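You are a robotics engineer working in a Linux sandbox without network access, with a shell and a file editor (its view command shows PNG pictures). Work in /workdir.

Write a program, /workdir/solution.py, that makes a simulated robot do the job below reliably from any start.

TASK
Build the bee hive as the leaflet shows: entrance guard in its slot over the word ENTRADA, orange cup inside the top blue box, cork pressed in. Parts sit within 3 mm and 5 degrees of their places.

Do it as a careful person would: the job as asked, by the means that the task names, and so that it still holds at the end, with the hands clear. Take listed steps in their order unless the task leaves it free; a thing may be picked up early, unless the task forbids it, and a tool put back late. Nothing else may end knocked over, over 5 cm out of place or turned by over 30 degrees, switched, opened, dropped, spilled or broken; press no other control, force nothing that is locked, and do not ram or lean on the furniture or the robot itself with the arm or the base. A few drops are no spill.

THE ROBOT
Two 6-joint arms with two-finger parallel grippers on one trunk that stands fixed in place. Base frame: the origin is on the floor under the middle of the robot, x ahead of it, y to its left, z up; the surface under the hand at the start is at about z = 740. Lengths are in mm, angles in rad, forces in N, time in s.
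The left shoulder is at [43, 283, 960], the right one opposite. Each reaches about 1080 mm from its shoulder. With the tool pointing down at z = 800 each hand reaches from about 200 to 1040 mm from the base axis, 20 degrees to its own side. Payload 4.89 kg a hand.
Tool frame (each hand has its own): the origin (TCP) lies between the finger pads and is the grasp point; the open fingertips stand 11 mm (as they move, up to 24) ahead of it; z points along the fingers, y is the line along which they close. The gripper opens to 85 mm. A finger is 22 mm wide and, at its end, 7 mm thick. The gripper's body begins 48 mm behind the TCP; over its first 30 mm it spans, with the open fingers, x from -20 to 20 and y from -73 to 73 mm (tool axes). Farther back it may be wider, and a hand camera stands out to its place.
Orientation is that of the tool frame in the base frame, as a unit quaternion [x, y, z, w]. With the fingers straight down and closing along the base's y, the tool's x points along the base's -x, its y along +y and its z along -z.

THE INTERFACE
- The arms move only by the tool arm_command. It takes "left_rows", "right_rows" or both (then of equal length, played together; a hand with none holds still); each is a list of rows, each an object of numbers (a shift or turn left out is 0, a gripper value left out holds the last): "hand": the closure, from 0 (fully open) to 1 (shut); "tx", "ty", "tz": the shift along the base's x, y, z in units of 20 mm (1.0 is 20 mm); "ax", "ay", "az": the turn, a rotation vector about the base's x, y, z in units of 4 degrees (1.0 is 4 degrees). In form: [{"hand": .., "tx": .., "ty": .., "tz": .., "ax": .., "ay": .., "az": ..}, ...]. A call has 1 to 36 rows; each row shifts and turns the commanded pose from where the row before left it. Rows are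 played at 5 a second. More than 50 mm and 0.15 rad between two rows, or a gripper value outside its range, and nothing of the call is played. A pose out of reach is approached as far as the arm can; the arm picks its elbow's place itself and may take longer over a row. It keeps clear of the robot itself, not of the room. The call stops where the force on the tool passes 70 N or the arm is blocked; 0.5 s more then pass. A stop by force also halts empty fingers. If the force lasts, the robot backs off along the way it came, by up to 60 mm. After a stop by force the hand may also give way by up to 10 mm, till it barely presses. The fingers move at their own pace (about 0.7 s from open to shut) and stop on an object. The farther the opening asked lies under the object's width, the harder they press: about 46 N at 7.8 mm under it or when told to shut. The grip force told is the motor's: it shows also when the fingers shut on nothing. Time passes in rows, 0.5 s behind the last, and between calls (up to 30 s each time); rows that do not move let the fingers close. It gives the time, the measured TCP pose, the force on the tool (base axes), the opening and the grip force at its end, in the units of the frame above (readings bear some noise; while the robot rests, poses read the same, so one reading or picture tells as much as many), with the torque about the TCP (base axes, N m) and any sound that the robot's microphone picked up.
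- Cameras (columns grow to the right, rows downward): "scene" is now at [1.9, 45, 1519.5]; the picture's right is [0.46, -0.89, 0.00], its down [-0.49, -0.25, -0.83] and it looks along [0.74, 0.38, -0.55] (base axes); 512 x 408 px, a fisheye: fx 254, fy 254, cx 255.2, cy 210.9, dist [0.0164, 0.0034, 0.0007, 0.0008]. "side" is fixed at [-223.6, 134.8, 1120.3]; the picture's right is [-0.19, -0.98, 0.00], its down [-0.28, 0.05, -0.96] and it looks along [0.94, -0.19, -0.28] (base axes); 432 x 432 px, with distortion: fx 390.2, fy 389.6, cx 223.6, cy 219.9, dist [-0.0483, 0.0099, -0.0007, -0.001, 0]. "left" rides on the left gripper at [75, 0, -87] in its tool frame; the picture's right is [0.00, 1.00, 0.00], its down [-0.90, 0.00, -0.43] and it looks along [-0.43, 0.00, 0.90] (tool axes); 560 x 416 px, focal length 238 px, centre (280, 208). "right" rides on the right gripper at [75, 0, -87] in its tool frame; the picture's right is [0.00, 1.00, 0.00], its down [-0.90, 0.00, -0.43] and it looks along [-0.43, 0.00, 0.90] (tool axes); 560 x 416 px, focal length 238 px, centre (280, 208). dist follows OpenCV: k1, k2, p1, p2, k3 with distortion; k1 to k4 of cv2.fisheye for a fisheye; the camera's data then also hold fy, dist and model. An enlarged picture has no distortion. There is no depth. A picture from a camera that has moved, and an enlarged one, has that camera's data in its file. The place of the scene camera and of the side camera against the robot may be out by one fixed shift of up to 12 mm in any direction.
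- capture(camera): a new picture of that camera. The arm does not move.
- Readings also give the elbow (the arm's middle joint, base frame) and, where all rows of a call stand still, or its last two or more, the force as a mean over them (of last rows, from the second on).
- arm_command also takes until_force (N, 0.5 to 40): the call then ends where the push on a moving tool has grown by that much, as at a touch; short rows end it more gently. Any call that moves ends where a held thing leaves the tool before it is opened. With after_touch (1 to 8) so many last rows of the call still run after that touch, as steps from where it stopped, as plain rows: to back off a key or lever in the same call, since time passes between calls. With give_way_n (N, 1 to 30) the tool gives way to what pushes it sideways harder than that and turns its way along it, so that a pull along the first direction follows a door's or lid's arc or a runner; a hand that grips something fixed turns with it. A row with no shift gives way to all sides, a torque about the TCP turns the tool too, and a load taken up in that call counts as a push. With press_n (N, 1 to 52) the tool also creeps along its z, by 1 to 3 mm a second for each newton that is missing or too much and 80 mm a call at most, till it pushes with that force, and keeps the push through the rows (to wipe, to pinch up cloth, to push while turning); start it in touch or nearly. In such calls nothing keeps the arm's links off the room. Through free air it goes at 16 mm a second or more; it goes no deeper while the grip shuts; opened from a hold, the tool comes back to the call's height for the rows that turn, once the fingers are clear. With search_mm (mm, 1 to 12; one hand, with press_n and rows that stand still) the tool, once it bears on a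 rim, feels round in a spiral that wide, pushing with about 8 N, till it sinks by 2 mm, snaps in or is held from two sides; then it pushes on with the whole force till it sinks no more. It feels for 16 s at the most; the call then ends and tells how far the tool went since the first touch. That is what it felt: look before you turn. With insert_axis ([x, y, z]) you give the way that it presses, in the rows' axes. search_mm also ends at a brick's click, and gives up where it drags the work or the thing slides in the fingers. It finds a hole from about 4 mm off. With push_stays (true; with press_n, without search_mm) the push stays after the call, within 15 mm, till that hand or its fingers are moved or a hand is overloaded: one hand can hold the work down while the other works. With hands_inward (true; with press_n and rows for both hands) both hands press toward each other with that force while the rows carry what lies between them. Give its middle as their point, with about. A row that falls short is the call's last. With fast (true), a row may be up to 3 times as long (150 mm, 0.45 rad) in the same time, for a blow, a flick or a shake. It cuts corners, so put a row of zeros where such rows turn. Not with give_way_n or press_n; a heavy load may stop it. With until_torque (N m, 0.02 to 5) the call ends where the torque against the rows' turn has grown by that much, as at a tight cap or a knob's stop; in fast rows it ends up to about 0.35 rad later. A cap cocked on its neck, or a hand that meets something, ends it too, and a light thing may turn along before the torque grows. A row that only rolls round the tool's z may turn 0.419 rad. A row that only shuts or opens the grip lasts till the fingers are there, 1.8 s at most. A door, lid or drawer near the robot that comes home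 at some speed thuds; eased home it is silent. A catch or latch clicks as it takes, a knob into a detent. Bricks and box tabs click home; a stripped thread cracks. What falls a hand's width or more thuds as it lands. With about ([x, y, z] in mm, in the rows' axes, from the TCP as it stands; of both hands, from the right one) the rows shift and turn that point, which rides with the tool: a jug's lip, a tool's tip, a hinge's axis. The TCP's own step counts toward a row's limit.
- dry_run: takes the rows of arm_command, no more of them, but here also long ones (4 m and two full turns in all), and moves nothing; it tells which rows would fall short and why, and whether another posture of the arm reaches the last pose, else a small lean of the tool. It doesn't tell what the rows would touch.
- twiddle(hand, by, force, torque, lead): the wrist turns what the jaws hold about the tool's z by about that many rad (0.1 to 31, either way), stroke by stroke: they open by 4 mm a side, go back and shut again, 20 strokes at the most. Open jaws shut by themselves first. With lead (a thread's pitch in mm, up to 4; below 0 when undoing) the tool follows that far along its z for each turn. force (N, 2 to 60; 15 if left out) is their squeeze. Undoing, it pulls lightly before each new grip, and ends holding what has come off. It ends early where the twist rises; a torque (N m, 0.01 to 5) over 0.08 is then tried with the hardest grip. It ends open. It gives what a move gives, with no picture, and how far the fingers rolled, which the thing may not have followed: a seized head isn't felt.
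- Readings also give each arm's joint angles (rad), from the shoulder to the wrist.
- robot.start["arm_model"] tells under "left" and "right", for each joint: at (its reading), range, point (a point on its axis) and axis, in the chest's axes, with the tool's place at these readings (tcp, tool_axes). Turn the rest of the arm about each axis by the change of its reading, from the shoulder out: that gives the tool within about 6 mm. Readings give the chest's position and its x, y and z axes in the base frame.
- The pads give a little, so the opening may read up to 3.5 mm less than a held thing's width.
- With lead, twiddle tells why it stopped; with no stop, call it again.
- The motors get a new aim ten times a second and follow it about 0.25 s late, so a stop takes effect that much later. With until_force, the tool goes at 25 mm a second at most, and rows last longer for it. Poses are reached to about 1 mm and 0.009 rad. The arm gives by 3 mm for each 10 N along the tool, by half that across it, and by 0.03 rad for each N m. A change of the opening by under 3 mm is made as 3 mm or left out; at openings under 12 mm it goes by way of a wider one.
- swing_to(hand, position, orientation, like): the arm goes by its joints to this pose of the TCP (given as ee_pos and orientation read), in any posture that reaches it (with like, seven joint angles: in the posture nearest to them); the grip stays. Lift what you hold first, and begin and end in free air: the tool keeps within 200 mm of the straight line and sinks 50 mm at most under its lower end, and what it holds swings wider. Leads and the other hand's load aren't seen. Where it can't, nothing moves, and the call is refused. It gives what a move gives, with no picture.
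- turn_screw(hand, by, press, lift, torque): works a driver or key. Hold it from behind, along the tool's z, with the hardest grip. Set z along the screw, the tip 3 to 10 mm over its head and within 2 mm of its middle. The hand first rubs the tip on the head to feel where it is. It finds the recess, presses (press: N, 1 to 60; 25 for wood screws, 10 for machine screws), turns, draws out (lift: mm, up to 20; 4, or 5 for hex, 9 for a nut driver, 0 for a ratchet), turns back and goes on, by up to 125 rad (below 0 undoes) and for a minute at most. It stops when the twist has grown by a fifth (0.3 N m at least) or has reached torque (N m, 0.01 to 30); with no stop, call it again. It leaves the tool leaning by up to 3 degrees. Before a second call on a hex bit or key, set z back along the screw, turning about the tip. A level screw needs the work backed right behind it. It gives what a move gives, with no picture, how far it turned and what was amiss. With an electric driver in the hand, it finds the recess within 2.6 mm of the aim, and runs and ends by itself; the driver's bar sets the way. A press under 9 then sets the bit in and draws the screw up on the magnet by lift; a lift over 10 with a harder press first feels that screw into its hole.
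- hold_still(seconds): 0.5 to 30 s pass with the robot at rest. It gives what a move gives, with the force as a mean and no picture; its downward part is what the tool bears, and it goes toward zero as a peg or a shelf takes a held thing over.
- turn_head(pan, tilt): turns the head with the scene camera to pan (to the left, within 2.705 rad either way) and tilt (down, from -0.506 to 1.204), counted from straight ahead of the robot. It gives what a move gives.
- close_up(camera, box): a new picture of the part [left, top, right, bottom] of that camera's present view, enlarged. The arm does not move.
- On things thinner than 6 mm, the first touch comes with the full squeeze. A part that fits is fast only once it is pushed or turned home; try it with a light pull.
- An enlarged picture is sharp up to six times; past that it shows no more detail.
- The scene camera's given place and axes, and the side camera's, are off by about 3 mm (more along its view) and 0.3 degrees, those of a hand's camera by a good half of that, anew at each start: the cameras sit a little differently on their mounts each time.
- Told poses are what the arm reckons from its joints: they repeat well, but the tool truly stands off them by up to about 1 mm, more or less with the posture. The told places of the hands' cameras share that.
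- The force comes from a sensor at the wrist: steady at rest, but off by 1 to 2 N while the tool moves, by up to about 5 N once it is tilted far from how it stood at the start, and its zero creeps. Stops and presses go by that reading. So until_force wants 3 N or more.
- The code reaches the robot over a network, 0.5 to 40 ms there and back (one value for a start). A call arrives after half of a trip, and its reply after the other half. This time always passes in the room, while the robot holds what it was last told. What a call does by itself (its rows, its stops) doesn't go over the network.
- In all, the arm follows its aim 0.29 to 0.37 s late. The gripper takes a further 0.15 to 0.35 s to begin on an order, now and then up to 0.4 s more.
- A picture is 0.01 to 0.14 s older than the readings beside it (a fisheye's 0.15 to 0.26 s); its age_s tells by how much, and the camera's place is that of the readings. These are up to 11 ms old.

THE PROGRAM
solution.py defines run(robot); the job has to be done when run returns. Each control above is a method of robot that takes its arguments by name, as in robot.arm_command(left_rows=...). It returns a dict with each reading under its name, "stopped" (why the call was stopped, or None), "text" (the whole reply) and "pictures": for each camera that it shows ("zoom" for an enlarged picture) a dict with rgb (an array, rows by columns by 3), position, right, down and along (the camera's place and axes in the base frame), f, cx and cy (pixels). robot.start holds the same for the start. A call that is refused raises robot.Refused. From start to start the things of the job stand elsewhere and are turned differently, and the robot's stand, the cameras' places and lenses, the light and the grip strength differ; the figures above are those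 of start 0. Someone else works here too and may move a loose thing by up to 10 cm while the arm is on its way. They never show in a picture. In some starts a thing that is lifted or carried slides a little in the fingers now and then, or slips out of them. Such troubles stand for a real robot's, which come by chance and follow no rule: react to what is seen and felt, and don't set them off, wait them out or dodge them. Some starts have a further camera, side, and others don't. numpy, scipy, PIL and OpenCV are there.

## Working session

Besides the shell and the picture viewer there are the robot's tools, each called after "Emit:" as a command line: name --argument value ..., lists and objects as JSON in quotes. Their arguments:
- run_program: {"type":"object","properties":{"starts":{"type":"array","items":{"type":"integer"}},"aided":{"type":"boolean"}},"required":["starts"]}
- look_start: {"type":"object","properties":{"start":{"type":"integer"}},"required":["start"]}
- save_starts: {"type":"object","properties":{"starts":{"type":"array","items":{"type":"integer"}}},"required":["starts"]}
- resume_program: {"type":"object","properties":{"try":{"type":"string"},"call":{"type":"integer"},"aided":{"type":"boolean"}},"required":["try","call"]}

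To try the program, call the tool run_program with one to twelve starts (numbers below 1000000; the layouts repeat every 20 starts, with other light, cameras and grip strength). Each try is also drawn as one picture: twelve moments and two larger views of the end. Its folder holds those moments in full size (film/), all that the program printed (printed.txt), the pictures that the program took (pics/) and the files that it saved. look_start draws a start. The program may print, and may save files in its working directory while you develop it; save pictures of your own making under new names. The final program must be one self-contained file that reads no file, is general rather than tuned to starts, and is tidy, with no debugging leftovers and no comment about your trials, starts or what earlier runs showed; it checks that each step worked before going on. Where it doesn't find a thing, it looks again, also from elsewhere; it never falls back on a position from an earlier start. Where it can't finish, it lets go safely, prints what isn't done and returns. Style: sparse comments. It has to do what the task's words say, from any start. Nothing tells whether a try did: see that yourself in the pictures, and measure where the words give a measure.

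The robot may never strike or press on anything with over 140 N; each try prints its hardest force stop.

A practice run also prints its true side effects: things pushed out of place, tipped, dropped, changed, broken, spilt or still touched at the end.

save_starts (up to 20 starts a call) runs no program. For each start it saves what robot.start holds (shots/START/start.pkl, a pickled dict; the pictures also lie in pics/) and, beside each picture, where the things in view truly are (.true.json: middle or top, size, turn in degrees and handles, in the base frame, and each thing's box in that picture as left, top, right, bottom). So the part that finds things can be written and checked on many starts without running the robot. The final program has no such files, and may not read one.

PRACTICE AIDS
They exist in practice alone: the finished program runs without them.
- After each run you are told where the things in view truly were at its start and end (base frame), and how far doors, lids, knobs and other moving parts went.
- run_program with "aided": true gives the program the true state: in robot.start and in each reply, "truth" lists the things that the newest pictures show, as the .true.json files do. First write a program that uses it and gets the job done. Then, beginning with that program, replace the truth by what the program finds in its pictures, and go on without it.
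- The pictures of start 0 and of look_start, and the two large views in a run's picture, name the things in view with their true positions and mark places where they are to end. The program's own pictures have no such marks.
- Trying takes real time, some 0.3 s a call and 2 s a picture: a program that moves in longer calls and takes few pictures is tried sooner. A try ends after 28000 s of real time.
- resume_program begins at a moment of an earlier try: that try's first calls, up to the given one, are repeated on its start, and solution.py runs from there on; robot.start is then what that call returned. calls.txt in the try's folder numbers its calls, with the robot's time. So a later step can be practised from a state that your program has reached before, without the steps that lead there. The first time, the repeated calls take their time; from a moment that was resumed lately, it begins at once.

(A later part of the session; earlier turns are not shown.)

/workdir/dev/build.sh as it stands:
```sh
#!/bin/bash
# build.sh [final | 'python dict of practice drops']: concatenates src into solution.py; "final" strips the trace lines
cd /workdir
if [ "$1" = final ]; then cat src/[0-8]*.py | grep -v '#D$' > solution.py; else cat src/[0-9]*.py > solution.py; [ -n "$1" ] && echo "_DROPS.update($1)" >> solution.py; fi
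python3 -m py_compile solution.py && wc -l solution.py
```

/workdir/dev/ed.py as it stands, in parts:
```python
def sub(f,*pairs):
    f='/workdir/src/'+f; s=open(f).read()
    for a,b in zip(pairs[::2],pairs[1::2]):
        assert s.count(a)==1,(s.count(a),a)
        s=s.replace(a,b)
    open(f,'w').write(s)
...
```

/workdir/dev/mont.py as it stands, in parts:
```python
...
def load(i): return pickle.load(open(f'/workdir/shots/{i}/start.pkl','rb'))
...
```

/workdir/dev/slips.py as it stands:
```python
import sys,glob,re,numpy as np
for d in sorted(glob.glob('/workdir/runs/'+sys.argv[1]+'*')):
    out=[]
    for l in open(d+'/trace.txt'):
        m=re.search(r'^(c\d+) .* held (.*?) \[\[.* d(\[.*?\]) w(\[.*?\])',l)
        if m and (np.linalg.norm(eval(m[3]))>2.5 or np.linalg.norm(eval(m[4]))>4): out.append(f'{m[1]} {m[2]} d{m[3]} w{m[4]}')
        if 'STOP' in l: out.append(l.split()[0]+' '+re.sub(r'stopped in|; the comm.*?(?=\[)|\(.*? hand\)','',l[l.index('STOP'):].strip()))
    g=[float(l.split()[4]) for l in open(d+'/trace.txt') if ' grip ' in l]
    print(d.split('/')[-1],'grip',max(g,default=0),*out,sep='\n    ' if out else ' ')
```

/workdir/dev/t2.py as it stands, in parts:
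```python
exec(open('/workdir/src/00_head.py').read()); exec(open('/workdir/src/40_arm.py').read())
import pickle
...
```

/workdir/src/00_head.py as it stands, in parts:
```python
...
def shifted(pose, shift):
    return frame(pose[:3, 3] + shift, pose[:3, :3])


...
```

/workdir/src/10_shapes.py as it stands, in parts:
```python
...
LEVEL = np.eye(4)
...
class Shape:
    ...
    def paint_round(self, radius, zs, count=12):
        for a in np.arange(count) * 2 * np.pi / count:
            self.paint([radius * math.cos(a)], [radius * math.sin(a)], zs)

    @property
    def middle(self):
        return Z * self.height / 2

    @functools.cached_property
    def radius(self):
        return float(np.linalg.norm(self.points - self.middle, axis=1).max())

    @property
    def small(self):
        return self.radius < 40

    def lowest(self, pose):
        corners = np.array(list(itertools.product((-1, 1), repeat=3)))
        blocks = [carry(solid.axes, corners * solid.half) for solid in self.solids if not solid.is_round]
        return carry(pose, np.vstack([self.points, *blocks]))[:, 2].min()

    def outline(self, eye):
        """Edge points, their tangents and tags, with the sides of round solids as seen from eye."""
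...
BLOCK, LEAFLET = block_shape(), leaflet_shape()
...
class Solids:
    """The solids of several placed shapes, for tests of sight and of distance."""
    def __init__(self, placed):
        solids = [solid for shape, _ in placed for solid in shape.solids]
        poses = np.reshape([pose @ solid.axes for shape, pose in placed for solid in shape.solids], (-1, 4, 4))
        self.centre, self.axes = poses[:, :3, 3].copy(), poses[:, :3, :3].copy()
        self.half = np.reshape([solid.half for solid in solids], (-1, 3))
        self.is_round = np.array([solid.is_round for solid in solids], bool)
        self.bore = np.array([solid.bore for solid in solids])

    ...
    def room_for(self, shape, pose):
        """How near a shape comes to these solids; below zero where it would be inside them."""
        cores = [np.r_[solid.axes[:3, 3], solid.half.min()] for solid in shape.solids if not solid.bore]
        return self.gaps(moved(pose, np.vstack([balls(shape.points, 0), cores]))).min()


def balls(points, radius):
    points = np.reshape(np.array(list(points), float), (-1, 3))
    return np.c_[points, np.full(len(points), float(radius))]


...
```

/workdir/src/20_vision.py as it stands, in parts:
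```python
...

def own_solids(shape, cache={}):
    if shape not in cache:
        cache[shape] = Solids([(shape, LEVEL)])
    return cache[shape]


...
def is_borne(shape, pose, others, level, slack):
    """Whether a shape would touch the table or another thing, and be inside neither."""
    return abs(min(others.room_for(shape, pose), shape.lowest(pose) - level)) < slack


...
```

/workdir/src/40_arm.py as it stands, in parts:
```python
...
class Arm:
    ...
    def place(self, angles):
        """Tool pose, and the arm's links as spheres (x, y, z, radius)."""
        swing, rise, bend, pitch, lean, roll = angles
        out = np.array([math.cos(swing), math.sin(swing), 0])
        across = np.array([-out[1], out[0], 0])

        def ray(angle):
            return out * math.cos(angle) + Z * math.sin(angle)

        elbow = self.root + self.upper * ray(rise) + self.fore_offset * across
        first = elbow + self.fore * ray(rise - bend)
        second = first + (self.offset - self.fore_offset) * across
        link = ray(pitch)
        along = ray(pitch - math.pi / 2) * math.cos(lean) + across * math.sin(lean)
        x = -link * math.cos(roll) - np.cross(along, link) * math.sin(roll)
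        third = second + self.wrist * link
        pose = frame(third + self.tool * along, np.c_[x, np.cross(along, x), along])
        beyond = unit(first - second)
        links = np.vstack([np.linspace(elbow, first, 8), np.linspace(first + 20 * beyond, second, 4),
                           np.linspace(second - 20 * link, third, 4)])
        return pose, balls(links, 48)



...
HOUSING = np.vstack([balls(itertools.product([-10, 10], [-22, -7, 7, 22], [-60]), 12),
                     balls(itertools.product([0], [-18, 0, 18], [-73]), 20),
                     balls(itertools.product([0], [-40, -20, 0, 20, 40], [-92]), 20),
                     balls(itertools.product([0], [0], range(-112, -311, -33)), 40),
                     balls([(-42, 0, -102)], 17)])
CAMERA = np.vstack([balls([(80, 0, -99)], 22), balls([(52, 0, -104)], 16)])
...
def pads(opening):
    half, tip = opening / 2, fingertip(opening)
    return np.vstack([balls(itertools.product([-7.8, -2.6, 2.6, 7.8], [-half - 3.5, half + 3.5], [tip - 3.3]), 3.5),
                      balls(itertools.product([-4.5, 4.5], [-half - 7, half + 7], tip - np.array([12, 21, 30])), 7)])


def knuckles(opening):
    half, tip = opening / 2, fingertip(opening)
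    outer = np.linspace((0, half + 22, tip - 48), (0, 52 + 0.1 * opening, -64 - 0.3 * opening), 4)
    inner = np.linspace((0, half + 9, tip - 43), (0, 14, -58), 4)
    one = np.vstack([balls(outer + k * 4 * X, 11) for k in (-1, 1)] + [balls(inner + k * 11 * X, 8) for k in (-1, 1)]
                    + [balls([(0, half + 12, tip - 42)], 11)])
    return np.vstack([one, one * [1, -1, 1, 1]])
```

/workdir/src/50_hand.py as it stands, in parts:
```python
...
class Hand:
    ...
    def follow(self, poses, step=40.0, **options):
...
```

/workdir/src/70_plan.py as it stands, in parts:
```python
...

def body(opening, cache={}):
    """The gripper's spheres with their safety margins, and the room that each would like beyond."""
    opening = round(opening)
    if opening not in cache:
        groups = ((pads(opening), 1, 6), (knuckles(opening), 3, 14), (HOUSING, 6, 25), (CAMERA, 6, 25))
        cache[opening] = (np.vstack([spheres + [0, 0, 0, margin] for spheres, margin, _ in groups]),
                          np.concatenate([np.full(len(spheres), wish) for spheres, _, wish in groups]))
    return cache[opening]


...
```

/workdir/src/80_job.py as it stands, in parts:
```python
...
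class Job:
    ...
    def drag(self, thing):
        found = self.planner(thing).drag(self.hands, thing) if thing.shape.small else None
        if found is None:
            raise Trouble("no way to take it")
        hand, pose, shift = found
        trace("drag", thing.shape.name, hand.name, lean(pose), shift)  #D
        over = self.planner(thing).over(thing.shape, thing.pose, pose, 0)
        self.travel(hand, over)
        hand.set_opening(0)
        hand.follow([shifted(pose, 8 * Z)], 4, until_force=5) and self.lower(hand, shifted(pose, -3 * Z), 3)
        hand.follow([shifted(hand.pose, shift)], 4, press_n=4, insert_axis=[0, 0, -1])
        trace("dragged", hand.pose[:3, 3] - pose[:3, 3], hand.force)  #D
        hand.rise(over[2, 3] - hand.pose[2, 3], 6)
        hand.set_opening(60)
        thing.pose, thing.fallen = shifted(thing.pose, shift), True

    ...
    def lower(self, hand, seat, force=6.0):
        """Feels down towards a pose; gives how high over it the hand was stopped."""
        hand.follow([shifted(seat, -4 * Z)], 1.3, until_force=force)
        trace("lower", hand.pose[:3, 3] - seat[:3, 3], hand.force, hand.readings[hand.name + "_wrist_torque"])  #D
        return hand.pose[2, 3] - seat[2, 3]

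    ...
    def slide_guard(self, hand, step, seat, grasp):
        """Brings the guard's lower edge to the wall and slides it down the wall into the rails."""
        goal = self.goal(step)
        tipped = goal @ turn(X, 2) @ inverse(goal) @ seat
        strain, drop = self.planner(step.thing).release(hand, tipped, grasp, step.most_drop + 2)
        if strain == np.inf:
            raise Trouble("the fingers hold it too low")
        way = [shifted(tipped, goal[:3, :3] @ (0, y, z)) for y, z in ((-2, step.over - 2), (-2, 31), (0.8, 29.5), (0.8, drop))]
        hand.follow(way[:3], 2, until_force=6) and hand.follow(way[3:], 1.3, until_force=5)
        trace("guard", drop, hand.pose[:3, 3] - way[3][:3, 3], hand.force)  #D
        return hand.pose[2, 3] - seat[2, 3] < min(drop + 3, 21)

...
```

View /workdir/view/a.png

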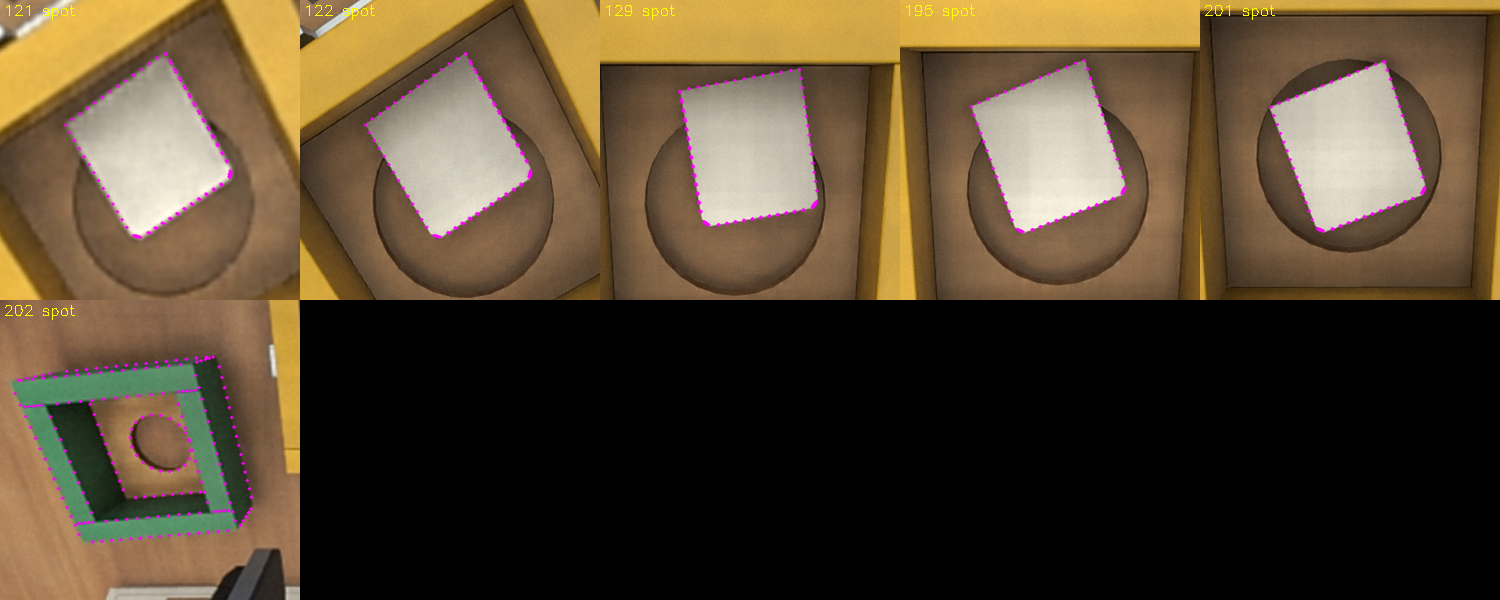

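```bash
cd /workdir && cat > /tmp/e1.py <<'EOF'
exec(open('/workdir/dev/ed.py').read())
sub('src/10_shapes.py',
'''        solids = [solid for shape, _ in placed for solid in shape.solids]
''','''        self.placed = placed
        solids = [solid for shape, _ in placed for solid in shape.solids]
''')
sub('src/20_vision.py',
'''    """Whether a shape would touch the table or another thing, and be inside neither."""
    return abs(min(others.room_for(shape, pose), shape.lowest(pose) - level)) < slack
''','''    """Whether a shape would lie on the table or on another part; nothing stays on the steep leaflet."""
    parts = Solids([(other, place) for other, place in others.placed if other is not LEAFLET])
    return abs(min(parts.room_for(shape, pose), shape.lowest(pose) - level)) < slack
''')
sub('src/80_job.py',
'''        hand.follow([shifted(hand.pose, shift)], 4, press_n=4, insert_axis=[0, 0, -1])
''','''        hand.follow([hand.pose] * 4 + [shifted(hand.pose, shift)], 3, press_n=8, insert_axis=[0, 0, -1])
''')
EOF
cat dev/ed.py; python3 /tmp/e1.py && dev/build.sh '{"random":(0.5,0.6)}'
```

```text
def sub(f,*pairs):
    f='/workdir/src/'+f; s=open(f).read()
    for a,b in zip(pairs[::2],pairs[1::2]):
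        assert s.count(a)==1,(s.count(a),a)
        s=s.replace(a,b)
    open(f,'w').write(s)
def swap(f,start,end,new):
    f='/workdir/src/'+f; s=open(f).read(); a=s.index(start); b=s.index(end,a+1) if end else len(s)
    open(f,'w').write(s[:a]+new+s[b:])Traceback (most recent call last):
  File "/tmp/e1.py", line 2, in <module>
    sub('src/10_shapes.py',
    ~~~^^^^^^^^^^^^^^^^^^^^
    '''        solids = [solid for shape, _ in placed for solid in shape.solids]
    ^^^^^^^^^^^^^^^^^^^^^^^^^^^^^^^^^^^^^^^^^^^^^^^^^^^^^^^^^^^^^^^^^^^^^^^^^^^^
    ''','''        self.placed = placed
    ^^^^^^^^^^^^^^^^^^^^^^^^^^^^^^^^^^^
            solids = [solid for shape, _ in placed for solid in shape.solids]
            ^^^^^^^^^^^^^^^^^^^^^^^^^^^^^^^^^^^^^^^^^^^^^^^^^^^^^^^^^^^^^^^^^
    ''')
    ^^^^
  File "<string>", line 2, in sub
FileNotFoundError: [Errno 2] No such file or directory: '/workdir/src/src/10_shapes.py'
```

```bash
cd /workdir && sed -i "s#sub('src/#sub('#" /tmp/e1.py && python3 /tmp/e1.py && dev/build.sh '{"random":(0.5,0.6)}'
```

```text
2295 solution.py
```

Emit:
run_program --starts '[60,62,64,66,73]'

```text
start 60: the program ran to its end; ended at 920 s after 473 calls; force stops 0; side effects: none; picture: runs/023_start60/film.png
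truly, at the start (base frame, mm): entrance guard middle [448.0, 289.0, 753.0], turned 162.0 degrees; brood box middle [626.0, 158.0, 766.0], turned -73.0 degrees; upper brood box middle [863.0, -48.0, 766.0], turned -51.0 degrees; honey super middle [473.0, 67.0, 761.0], turned -130.0 degrees; honey super middle [723.0, -198.0, 761.0], turned 154.0 degrees; feeder cup middle [396.0, 150.0, 753.0], turned -41.0 degrees; hive lid middle [888.0, -319.0, 760.0], turned 168.0 degrees; vent cork middle [551.0, -73.0, 754.0], turned 122.0 degrees; leaflet middle [847.0, 249.0, 873.0], turned -42.0 degrees; parts block middle [516.0, 241.0, 748.0], turned -45.0 degrees
truly, at the end (base frame, mm): entrance guard middle [637.0, -54.0, 799.0], turned -45.0 degrees; brood box middle [686.0, -6.0, 791.0], turned -45.0 degrees; upper brood box middle [690.0, -3.0, 836.0], turned -45.0 degrees; honey super middle [690.0, -3.0, 876.0], turned -45.0 degrees; honey super middle [690.0, -3.0, 911.0], turned 135.0 degrees; feeder cup middle [690.0, -3.0, 908.0], turned -26.0 degrees; hive lid middle [691.0, -3.0, 945.0], turned 135.0 degrees; vent cork middle [691.0, -3.0, 951.0], turned 171.0 degrees; parts block middle [516.0, 241.0, 748.0], turned -45.0 degrees
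yellow box: let go on purpose
yellow box: in its place
guard: let go on purpose
guard: stopped on the way
guard: in its place
green box: let go on purpose
green box: in its place
blue box: in its place
blue box: in its place
cup: in its place
lid: let go on purpose
lid: in its place
cork: let go on purpose
cork: in its place

start 62: the program ran to its end; ended at 715 s after 383 calls; force stops 0; side effects: none; picture: runs/023_start62/film.png
truly, at the start (base frame, mm): entrance guard middle [913.0, 57.0, 753.0], turned -162.0 degrees; brood box middle [856.0, 176.0, 766.0], turned -100.0 degrees; upper brood box middle [865.0, -144.0, 766.0], turned -70.0 degrees; honey super middle [671.0, 195.0, 761.0], turned -89.0 degrees; honey super middle [671.0, -145.0, 761.0], turned -100.0 degrees; feeder cup middle [622.0, 6.0, 753.0], turned -115.0 degrees; hive lid middle [738.0, -336.0, 760.0], turned 52.0 degrees; vent cork middle [633.0, 59.0, 754.0], turned 100.0 degrees; feeder bottle middle [830.0, -595.0, 822.0], turned 180.0 degrees; perch ring middle [705.0, -730.0, 747.0], turned -90.0 degrees; parts block middle [835.0, 305.0, 748.0], turned -90.0 degrees
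truly, at the end (base frame, mm): entrance guard middle [712.0, 11.0, 799.0], turned -90.0 degrees; brood box middle [782.0, 10.0, 791.0], turned -90.0 degrees; upper brood box middle [786.0, 11.0, 836.0], turned -90.0 degrees; honey super middle [786.0, 10.0, 876.0], turned -90.0 degrees; honey super middle [786.0, 10.0, 911.0], turned -90.0 degrees; feeder cup middle [786.0, 9.0, 908.0], turned -170.0 degrees; hive lid middle [786.0, 10.0, 945.0], turned 90.0 degrees; vent cork middle [786.0, 10.0, 951.0], turned -151.0 degrees
yellow box: in its place
guard: let go on purpose
guard: in its place
green box: in its place
blue box: in its place
blue box: in its place
cup: let go on purpose
cup: in its place
lid: let go on purpose
lid: in its place
cork: let go on purpose
cork: in its place

start 64: the program ran to its end; ended at 668 s after 333 calls; force stops 0; side effects: none; picture: runs/023_start64/film.png
truly, at the start (base frame, mm): entrance guard middle [781.0, 224.0, 753.0], turned 58.0 degrees; brood box middle [912.0, 35.0, 766.0], turned -91.0 degrees; upper brood box middle [907.0, -283.0, 766.0], turned 167.0 degrees; honey super middle [717.0, -1.0, 761.0], turned 10.0 degrees; honey super middle [734.0, -284.0, 761.0], turned -109.0 degrees; feeder cup middle [705.0, 152.0, 753.0], turned 66.0 degrees; hive lid middle [946.0, -482.0, 760.0], turned -26.0 degrees; vent cork middle [661.0, -167.0, 754.0], turned -6.0 degrees; feeder bottle middle [880.0, -745.0, 822.0], turned -180.0 degrees
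truly, at the end (base frame, mm): entrance guard middle [762.0, -139.0, 799.0], turned -90.0 degrees; brood box middle [831.0, -139.0, 791.0], turned -90.0 degrees; upper brood box middle [835.0, -139.0, 836.0], turned 90.0 degrees; honey super middle [835.0, -139.0, 911.0], turned 90.0 degrees; honey super middle [835.0, -140.0, 876.0], turned -90.0 degrees; feeder cup middle [835.0, -139.0, 908.0], turned 81.0 degrees; hive lid middle [688.0, -415.0, 760.0], turned -149.0 degrees; vent cork middle [661.0, -167.0, 754.0], turned -6.0 degrees
yellow box: let go on purpose
yellow box: in its place
guard: in its place
green box: in its place
blue box: in its place
blue box: stopped on the way
blue box: in its place
cup: it could not be taken
cup: in its place
lid: let go on purpose
lid: stopped on the way
lid: no way to take it
lid: no way to take it
lid: no way to take it
lid: no way to take it
lid: no way to take it
lid: no way to take it
lid: no way to take it
lid: no way to take it
lid: no way to take it
lid: no way to take it
lid: no way to take it
lid: no way to take it
lid: no way to take it
lid: no way to take it
Stopped: the lid could not be put in its place
Not done: lid, cork

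start 66: the program ran to its end; ended at 534 s after 297 calls; force stops 0; side effects: none; picture: runs/023_start66/film.png
truly, at the start (base frame, mm): entrance guard middle [606.0, 227.0, 753.0], turned -96.0 degrees; brood box middle [825.0, 80.0, 766.0], turned -79.0 degrees; upper brood box middle [800.0, -254.0, 766.0], turned -79.0 degrees; honey super middle [643.0, 68.0, 761.0], turned -95.0 degrees; honey super middle [606.0, -419.0, 761.0], turned 178.0 degrees; feeder cup middle [637.0, 303.0, 753.0], turned -61.0 degrees; hive lid middle [833.0, -428.0, 760.0], turned -171.0 degrees; vent cork middle [884.0, 222.0, 754.0], turned -120.0 degrees; feeder bottle middle [780.0, -695.0, 822.0], turned 180.0 degrees; parts block middle [785.0, 205.0, 748.0], turned -90.0 degrees; perch ring middle [655.0, -830.0, 747.0], turned -90.0 degrees
truly, at the end (base frame, mm): 
yellow box: let go on purpose
yellow box: in its place
guard: let go on purpose
guard: in its place
green box: in its place
blue box: in its place
blue box: in its place
cup: in its place
lid: it did not come up
lid: let go on purpose
lid: no way to take it
lid: no way to take it
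lid: no way to take it
lid: no way to take it
lid: no way to take it
lid: no way to take it
lid: no way to take it
lid: no way to take it
lid: no way to take it
lid: no way to take it
lid: no way to take it
lid: no way to take it
lid: no way to take it
lid: no way to take it
Stopped: the lid could not be put in its place
Not done: lid, cork

start 73: the program ran to its end; ended at 742 s after 379 calls; force stops 0; side effects: none; picture: runs/023_start73/film.png
truly, at the start (base frame, mm): entrance guard middle [745.0, 337.0, 753.0], turned 105.0 degrees; brood box middle [797.0, 131.0, 766.0], turned -85.0 degrees; upper brood box middle [825.0, -202.0, 766.0], turned -90.0 degrees; honey super middle [644.0, 111.0, 761.0], turned -95.0 degrees; honey super middle [634.0, -172.0, 761.0], turned 151.0 degrees; feeder cup middle [869.0, -60.0, 753.0], turned -20.0 degrees; hive lid middle [754.0, -410.0, 760.0], turned 66.0 degrees; vent cork middle [691.0, 253.0, 754.0], turned -76.0 degrees; feeder bottle middle [780.0, -645.0, 822.0], turned -180.0 degrees; parts block middle [785.0, 255.0, 748.0], turned -90.0 degrees; perch ring middle [655.0, -780.0, 747.0], turned -90.0 degrees
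truly, at the end (base frame, mm): entrance guard middle [663.0, -40.0, 799.0], turned -90.0 degrees; brood box middle [732.0, -40.0, 791.0], turned -90.0 degrees; upper brood box middle [736.0, -40.0, 836.0], turned -90.0 degrees; honey super middle [737.0, -39.0, 876.0], turned -90.0 degrees; honey super middle [737.0, -39.0, 911.0], turned 90.0 degrees; feeder cup middle [737.0, -40.0, 908.0], turned 85.0 degrees; hive lid middle [737.0, -40.0, 945.0], turned 90.0 degrees; vent cork middle [737.0, -40.0, 951.0], turned 143.0 degrees
yellow box: let go on purpose
yellow box: in its place
guard: in its place
green box: in its place
blue box: in its place
blue box: in its place
cup: let go on purpose
cup: in its place
lid: in its place
cork: let go on purpose
cork: in its place
```

```bash
cd /workdir; for r in 64 66; do grep -E "lid" runs/023_start$r/trace.txt | cut -c1-190 | head -24; grep -E "STOP" runs/023_start$r/trace.txt | cut -c1-220; echo; done; python3 dev/slips.py 2>&1 | tail -30
```

```text
c8 5s find lid [[936.6, -479.6, 738.0] yaw 153.3 tilt 0.0 e0.99 c0.95 s1.00 m57]
c269 42s plan lid [right cost 0.2 later None drop 0.0 place lean 0 cam 180 at [836.0, -139.0, 925.0]] from [945.0, -482.0, 740.0] lean 0
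c274 42s #113 spot lid [[947.1, -480.4, 740.1] yaw 153.3 tilt 0.0 e0.93 c0.96 s0.97 m66] d[2.3, 1.6, 0.1] w[0.0, 0.0, 0.0]
c277 42s #114 between lid [[946.8, -480.5, 739.7] yaw 153.5 tilt 0.1 e0.87 c0.94 s0.91 m45] d[-0.3, -0.2, -0.3] w[0.0, 0.0, 0.2]
c280 42s #115 held lid [[946.7, -480.6, 759.6] yaw 153.4 tilt 0.1 e0.91 c0.94 s0.87 m49] d[-0.1, 0.4, 0.1] w[-0.1, 0.1, 0.1]
c284 42s DROP lid 1.78 [835.65, -172.47, 974.27]
c284 42s TROUBLE lid let go on purpose
c288 42s #116 spot lid [[835.4, -176.9, 932.4] yaw -90.2 tilt 5.2 e0.94 c0.93 s1.00 m59] d[-0.2, -2.6, 1.1] w[-5.4, 0.1, 0.1]
c288 43s plan lid [right cost 0.0 later None drop 0.0 place lean 0 cam 180 at [836.0, -139.0, 925.0]] from [835.0, -177.0, 933.0] lean 5
c291 43s #117 spot lid [[835.5, -177.0, 931.4] yaw -90.3 tilt 5.4 e0.87 c0.97 s0.94 m49] d[-0.0, 0.1, -1.2] w[0.0, -0.7, -0.0]
c294 43s #118 between lid [[835.8, -176.9, 930.8] yaw -90.2 tilt 5.2 e0.91 c0.95 s0.89 m50] d[0.4, 0.0, -0.6] w[0.1, 0.4, 0.1]
c297 43s #119 held lid [[835.9, -177.0, 950.5] yaw -90.2 tilt 5.5 e0.92 c0.90 s0.87 m49] d[0.1, 0.2, -0.1] w[0.2, 0.2, 0.1]
c298 43s TROUBLE lid stopped on the way
c302 62s #120 spot lid [[891.2, -157.7, 1019.9] yaw -132.9 tilt 123.1 e0.68 c0.59 s0.99 m9] d[38.6, 17.9, 58.6] w[-59.4, -106.7, 36.1]
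c302 62s plan lid None from [892.0, -157.0, 1019.0]
c302 62s TROUBLE lid no way to take it
c304 84s #121 spot lid [[891.1, -164.5, 1020.7] yaw -125.5 tilt 117.0 e0.54 c0.00 s1.00 m-99] d[-1.8, -7.4, 3.4] w[2.3, 6.1, 1.2]
c307 116s #122 spot lid [[687.2, -419.9, 773.3] yaw 31.2 tilt 178.4 e0.92 c0.78 s1.00 m24] d[-188.0, -264.1, -254.9] w[-85.9, 1.2, -157.9]
c307 116s plan lid None from [687.0, -419.0, 774.0]
c307 116s TROUBLE lid no way to take it
c310 116s #124 spot lid [[688.5, -415.1, 780.7] yaw 31.1 tilt 179.1 e0.86 c0.99 s1.00 m20] d[1.4, 5.0, 6.7] w[2.3, -0.4, -0.1]
c310 116s plan lid None from [689.0, -415.0, 781.0]
c310 116s TROUBLE lid no way to take it
c312 116s #127 spot lid [[688.2, -414.9, 781.4] yaw 31.1 tilt 179.3 e0.87 c1.00 s1.00 m21] d[-0.3, 0.1, 0.3] w[-0.8, -0.3, 0.0]
c173 37s STOP right stopped in row 3 (right hand): the held thing left the tool; the commanded pose is now the measured one [-0.6, -0.4, 0.4] [782.8, 11.2, 853.6] 342.10
c298 43s STOP right stopped in row 1 (right hand): the held thing left the tool; the commanded pose is now the measured one [-0.2, 0.0, -0.1] [835.1, -216.1, 1030.5] 513.80

c8 6s find lid [[837.2, -431.2, 744.6] yaw 8.8 tilt 0.0 e0.94 c0.94 s1.00 m56]
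c53 25s #28 spot lid [[832.3, -427.8, 739.9] yaw 8.7 tilt 0.0 e0.98 c0.80 s0.96 m70] d[-0.4, 1.4, -0.1] w[-0.0, -0.0, -0.2]
c53 25s #32 spot lid [[832.4, -427.9, 739.8] yaw 8.7 tilt 0.1 e0.98 c0.80 s0.96 m70] d[0.0, -0.0, -0.0] w[-0.0, -0.0, -0.0]
c122 37s #65 spot lid [[832.6, -428.4, 739.9] yaw 8.7 tilt 0.1 e0.96 c0.86 s0.94 m69] d[0.3, -0.5, 0.1] w[0.0, -0.0, 0.0]
c236 42s plan lid [right cost 0.1 later None drop 0.0 place lean 0 cam 180 at [735.0, -90.0, 925.0]] from [833.0, -428.0, 740.0] lean 0
c244 42s #97 spot lid [[833.1, -428.2, 739.9] yaw 8.7 tilt 0.1 e0.90 c0.96 s0.96 m59] d[0.4, 0.2, 0.0] w[-0.0, 0.0, -0.0]
c247 42s #98 between lid [[833.0, -428.1, 739.9] yaw 8.8 tilt 0.1 e0.88 c0.92 s0.89 m46] d[-0.0, 0.1, 0.0] w[-0.0, -0.0, 0.1]
c249 42s TROUBLE lid it did not come up
c253 42s #99 spot lid [[831.5, -428.0, 740.0] yaw 9.0 tilt 0.1 e0.94 c0.93 s1.00 m58] d[-1.0, -1.4, 0.4] w[-0.0, -0.0, -0.3]
c253 42s plan lid [right cost 0.1 later None drop 0.0 place lean 0 cam 180 at [735.0, -91.0, 925.0]] from [831.0, -428.0, 740.0] lean 0
c256 42s #100 spot lid [[831.3, -427.4, 739.9] yaw 9.1 tilt 0.1 e0.89 c0.96 s0.96 m57] d[-0.2, 0.6, -0.4] w[-0.0, 0.0, 0.1]
c259 42s #101 between lid [[831.1, -427.2, 739.9] yaw 9.0 tilt 0.1 e0.89 c0.92 s0.89 m47] d[-0.1, 0.3, 0.1] w[-0.0, 0.0, -0.1]
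c262 43s #102 held lid [[825.8, -428.8, 748.9] yaw 8.8 tilt 6.6 e0.92 c0.87 s0.85 m50] d[-0.8, -3.1, 10.7] w[6.5, -0.4, 0.2]
c266 43s DROP lid 1.29 [735.6, -198.0, 973.65]
c266 43s TROUBLE lid let go on purpose
c270 54s #103 spot lid [[740.3, -361.1, 778.8] yaw -137.2 tilt 178.3 e0.95 c0.90 s1.00 m25] d[4.8, -163.7, -185.4] w[163.4, -72.1, 1.5]
c270 54s plan lid None from [740.0, -361.0, 779.0]
c270 54s TROUBLE lid no way to take it
c272 54s #104 spot lid [[740.1, -360.6, 780.5] yaw -137.3 tilt 178.3 e0.88 c0.96 s1.00 m21] d[0.3, 0.8, 1.6] w[1.1, -1.4, -0.1]
c272 54s plan lid None from [740.0, -361.0, 781.0]
c272 54s TROUBLE lid no way to take it
c274 55s #105 spot lid [[740.0, -360.9, 780.8] yaw -137.2 tilt 178.5 e0.89 c0.97 s1.00 m22] d[-0.2, -0.1, 0.3] w[0.1, 0.4, 0.1]
c274 55s plan lid None from [740.0, -361.0, 781.0]
c274 55s TROUBLE lid no way to take it
c87 27s STOP left stopped in row 7 (left hand): the held thing left the tool; the commanded pose is now the measured one [0.5, -0.6, -0.6] [642.7, 178.0, 854.3] 186.20
c249 42s STOP right stopped in row 4 (right hand): the held thing left the tool; the commanded pose is now the measured one [0.1, 0.5, -0.2] [789.3, -435.2, 808.7] 460.30

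Traceback (most recent call last):
  File "/workdir/dev/slips.py", line 2, in <module>
    for d in sorted(glob.glob('/workdir/runs/'+sys.argv[1]+'*')):
                                               ~~~~~~~~^^^
IndexError: list index out of range
```

```bash
cd /workdir && cat dev/slips.py; python3 dev/slips.py 0 2>&1 | tail -50
```

```text
import sys,glob,re,numpy as np
for d in sorted(glob.glob('/workdir/runs/'+sys.argv[1]+'*')):
    out=[]
    for l in open(d+'/trace.txt'):
        m=re.search(r'^(c\d+) .* held (.*?) \[\[.* d(\[.*?\]) w(\[.*?\])',l)
        if m and (np.linalg.norm(eval(m[3]))>2.5 or np.linalg.norm(eval(m[4]))>4): out.append(f'{m[1]} {m[2]} d{m[3]} w{m[4]}')
        if 'STOP' in l: out.append(l.split()[0]+' '+re.sub(r'stopped in|; the comm.*?(?=\[)|\(.*? hand\)','',l[l.index('STOP'):].strip()))
    g=[float(l.split()[4]) for l in open(d+'/trace.txt') if ' grip ' in l]
    print(d.split('/')[-1],'grip',max(g,default=0),*out,sep='\n    ' if out else ' ')
Traceback (most recent call last):
  File "/workdir/dev/slips.py", line 4, in <module>
    for l in open(d+'/trace.txt'):
             ~~~~^^^^^^^^^^^^^^^^
FileNotFoundError: [Errno 2] No such file or directory: '/workdir/runs/002_start11/trace.txt'
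```

```bash
cd /workdir && cat > dev/slips2.py <<'EOF'
# time from the start of the lift to a real slip-out, and the height then
import sys,glob,pickle,os,numpy as np
picks=0; rows=[]
for d in sorted(glob.glob('/workdir/runs/0[12]*')):
    if not os.path.exists(d+'/log.pkl') or d.split('/')[-1][:3]<'013': continue
    log=pickle.load(open(d+'/log.pkl','rb')); t0={}; n=0; out=[]
    for i,(name,k,r) in enumerate(log):
        if name!='arm_command': continue
        h='left' if 'left_rows' in k else 'right'; rws=k[h+'_rows']
        if 'hand' in rws[0]:
            gap=r[h+'_finger_gap']
            if r[h+'_grip_force']>4 and gap>2.5: t0[h]=(r['time'],np.array(r[h+'_ee_pos']),gap); n+=1
            else: t0.pop(h,None)
        if r['stopped'] and 'left the tool' in r['stopped'] and h in t0:
            t,p,g=t0[h]; q=np.array(r[h+'_ee_pos'])
            out.append(f"w{g:.0f} dt{r['time']-t:.1f} dz{q[2]-p[2]:.0f} dxy{np.linalg.norm((q-p)[:2]):.0f}")
    picks+=n
    if out: print(d.split('/')[-1],n,' | '.join(out))
    rows+=out
print(picks,len(rows))
EOF
python3 dev/slips2.py
```

```text
013_start40 9 w16 dt4.6 dz67 dxy137
014_start51 9 w16 dt7.6 dz215 dxy230
018_start57 11 w17 dt3.9 dz77 dxy104 | w24 dt16.1 dz230 dxy404
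020_start61 16 w40 dt4.2 dz74 dxy84 | w16 dt1.6 dz20 dxy1
020_start66 10 w23 dt3.1 dz75 dxy0
021_start70 24 w17 dt4.2 dz73 dxy61
022_start68 13 w40 dt3.3 dz161 dxy0 | w11 dt5.3 dz97 dxy107 | w36 dt6.3 dz74 dxy44
022_start72 30 w36 dt4.8 dz84 dxy144 | w24 dt6.1 dz172 dxy273 | w24 dt6.2 dz126 dxy323
022_start79 29 w40 dt3.2 dz180 dxy1 | w24 dt5.5 dz171 dxy160
023_start60 19 w40 dt7.4 dz117 dxy320
023_start64 11 w17 dt7.6 dz73 dxy85 | w16 dt3.0 dz45 dxy0
023_start66 10 w40 dt3.3 dz73 dxy70 | w16 dt1.4 dz19 dxy0
468 21
```

```bash
cd /workdir && ls runs/023_start73 | grep -v '^f[0-9]' ; ls runs/023_start73/film | head -20; du -sh runs; df -h /workdir | tail -1; grep -E "check|camera|fixed" runs/023_start73/trace.txt | cut -c1-190
```

```text
calls.txt
film
film.png
log.pkl
pics
printed.txt
solution.py
trace.txt
views.pkl
00_0s.png
01_50s.png
02_76s.png
03_100s.png
04_131s.png
05_180s.png
06_242s.png
07_304s.png
08_381s.png
09_486s.png
10_605s.png
11_742s.png
7.1G	runs
/dev/vda        252G  8.9G   73G  11% /
c16 24s camera left [1.23, -0.14, -0.36] [-0.1, 0.07, 0.01] [735.39, -39.67, 739.99, -90.0] cost 1.21
c25 24s camera right [-0.75, 0.52, 0.73] [-0.18, -0.03, -0.01] [735.56, -40.03, 740.0, -90.09] cost 2.05
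c39 27s #24 fixed base [[735.4, -39.6, 740.3] yaw -89.9 tilt 0.0 e0.96 c0.77 s0.91 m68] d[-0.1, 0.4, 0.3] w[0.0, -0.0, 0.2]
c73 41s #46 check yellow box [[735.2, -40.4, 763.9] yaw -90.2 tilt 0.1 e0.94 c0.80 s0.90 m84 r22] d[0.8, -0.3, -0.3] w[0.1, 0.0, -0.3]
c89 42s #53 fixed yellow box [[735.2, -40.0, 764.2] yaw -90.3 tilt 0.0 e0.99 c0.99 s0.39 m35 r0] d[0.0, 0.4, 0.2] w[-0.0, -0.0, -0.0]
c95 42s #54 check guard [[670.3, -40.2, 774.3] yaw -91.1 tilt 0.5 e0.90 c0.81 s0.75 m27] d[0.4, -0.4, -1.9] w[0.4, -0.3, -0.8]
c98 42s #55 fixed yellow box [[735.7, -40.5, 764.3] yaw -90.4 tilt 0.0 e0.95 c0.82 s0.89 m77 r2] d[0.6, -0.5, 0.1] w[0.0, 0.0, -0.2]
c116 43s #61 check green box [[736.6, -39.9, 809.3] yaw 89.4 tilt 0.3 e0.93 c0.95 s0.83 m64] d[-0.5, 0.2, 0.1] w[0.4, -0.2, 179.8]
c119 43s #62 fixed green box [[736.2, -40.3, 809.1] yaw 89.4 tilt 0.0 e0.95 c0.98 s0.97 m72] d[-0.5, -0.4, -0.2] w[0.0, -0.0, 0.1]
c145 44s #69 check blue box [[737.0, -39.4, 854.2] yaw 90.3 tilt 0.1 e0.95 c0.99 s0.89 m80] d[-0.3, 1.6, 0.1] w[0.1, 0.1, -179.7]
c148 44s #70 fixed blue box [[736.3, -39.0, 854.7] yaw 90.2 tilt 0.1 e0.97 c0.98 s0.96 m87] d[-0.7, 0.3, 0.4] w[0.0, -0.1, -0.2]
c174 45s #76 check blue box [[736.6, -38.9, 889.3] yaw 89.8 tilt 0.4 e0.94 c0.98 s0.84 m76] d[-0.8, 1.0, -0.4] w[0.6, -0.1, 179.8]
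c258 80s #105 fixed blue box [[736.7, -39.6, 889.5] yaw 89.7 tilt 0.1 e0.91 c1.00 s0.53 m42] d[0.1, -0.7, 0.2] w[0.1, -0.0, -0.1]
c263 80s #106 check cup [[736.2, -40.4, 894.7] yaw -60.3 tilt 0.3 e0.97 c0.94 s0.87 m39] d[0.9, -0.5, 0.2] w[0.1, 0.2, 30.0]
c283 81s #111 check lid [[736.1, -39.7, 924.8] yaw 89.6 tilt 0.5 e0.90 c0.92 s0.94 m50] d[-0.5, 0.2, 0.3] w[-1.0, -0.3, 179.7]
c286 81s #112 fixed lid [[736.2, -39.2, 924.5] yaw 90.1 tilt 0.0 e0.94 c0.95 s0.98 m65] d[0.1, 0.5, -0.4] w[0.0, -0.0, 0.5]
c344 86s #131 fixed lid [[736.2, -39.6, 924.9] yaw 90.0 tilt 0.1 e0.93 c0.93 s0.96 m61] d[-0.0, -0.4, 0.4] w[0.1, 0.0, -0.1]
c360 87s #137 fixed lid [[736.1, -39.8, 924.5] yaw 89.9 tilt 0.2 e0.86 c0.94 s0.64 m31] d[-0.1, -0.2, -0.4] w[0.1, -0.0, -0.1]
c377 87s #138 check cork [[736.9, -39.9, 937.1] yaw -120.1 tilt 0.3 e0.91 c0.94 s0.82 m23] d[-0.1, 0.9, -0.4] w[0.0, -0.5, -30.0]
```

```bash
cd /workdir && python3 --version && cat > /tmp/e2.py <<'EOF'
exec(open('/workdir/dev/ed.py').read())
sub('20_vision.py',
'''def own_solids(shape, cache={}):
    if shape not in cache:
        cache[shape] = Solids([(shape, LEVEL)])
    return cache[shape]
''','''@functools.cache
def own_solids(shape):
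    return Solids([(shape, LEVEL)])
''')
sub('70_plan.py',
'''def body(opening, cache={}):
    """The gripper's spheres with their safety margins, and the room that each would like beyond."""
    opening = round(opening)
    if opening not in cache:
        groups = ((pads(opening), 1, 6), (knuckles(opening), 3, 14), (HOUSING, 6, 25), (CAMERA, 6, 25))
        cache[opening] = (np.vstack([spheres + [0, 0, 0, margin] for spheres, margin, _ in groups]),
                          np.concatenate([np.full(len(spheres), wish) for spheres, _, wish in groups]))
    return cache[opening]
''','''@functools.cache
def body(opening):
    """The gripper's spheres with their safety margins, and the room that each would like beyond."""
    groups = ((pads(opening), 1, 6), (knuckles(opening), 3, 14), (HOUSING, 6, 25), (CAMERA, 6, 25))
    return (np.vstack([spheres + [0, 0, 0, margin] for spheres, margin, _ in groups]),
            np.concatenate([np.full(len(spheres), wish) for spheres, _, wish in groups]))
''')
sub('40_arm.py','''        return pose, balls(links, 48)

''','''        return pose, balls(links, 48)
''')
sub('80_job.py',
'''        hand.follow([shifted(pose, 8 * Z)], 4, until_force=5) and self.lower(hand, shifted(pose, -3 * Z), 3)
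''','''        if hand.follow([shifted(pose, 8 * Z)], 4, until_force=5):
            self.lower(hand, shifted(pose, -3 * Z), 3)
''',
'''        hand.follow(way[:3], 2, until_force=6) and hand.follow(way[3:], 1.3, until_force=5)
''','''        if hand.follow(way[:3], 2, until_force=6):
            hand.follow(way[3:], 1.3, until_force=5)
''')
EOF
python3 /tmp/e2.py; tail -c 200 src/40_arm.py | cat -A | tail -5; head -c 100 src/50_hand.py | cat -A | head -4; grep -n "visit(" src/80_job.py
```

```text
Python 3.13.15
er + k * 4 * X, 11) for k in (-1, 1)] + [balls(inner + k * 11 * X, 8) for k in (-1, 1)]$
                    + [balls([(0, half + 12, tip - 42)], 11)])$
    return np.vstack([one, one * [1, -1, 1, 1]])$
$
$
# ---------------------------------------------------------------- one hand$
$
71:    def visit(self, vantages):
181:        self.visit(self.planner().vantages([hand], parent, self.world.placed(parent), turns, (0.6, 0.9)))
196:                self.visit(vantages)
262:                hand = self.visit(vantages)
564:                self.visit(vantages)
```

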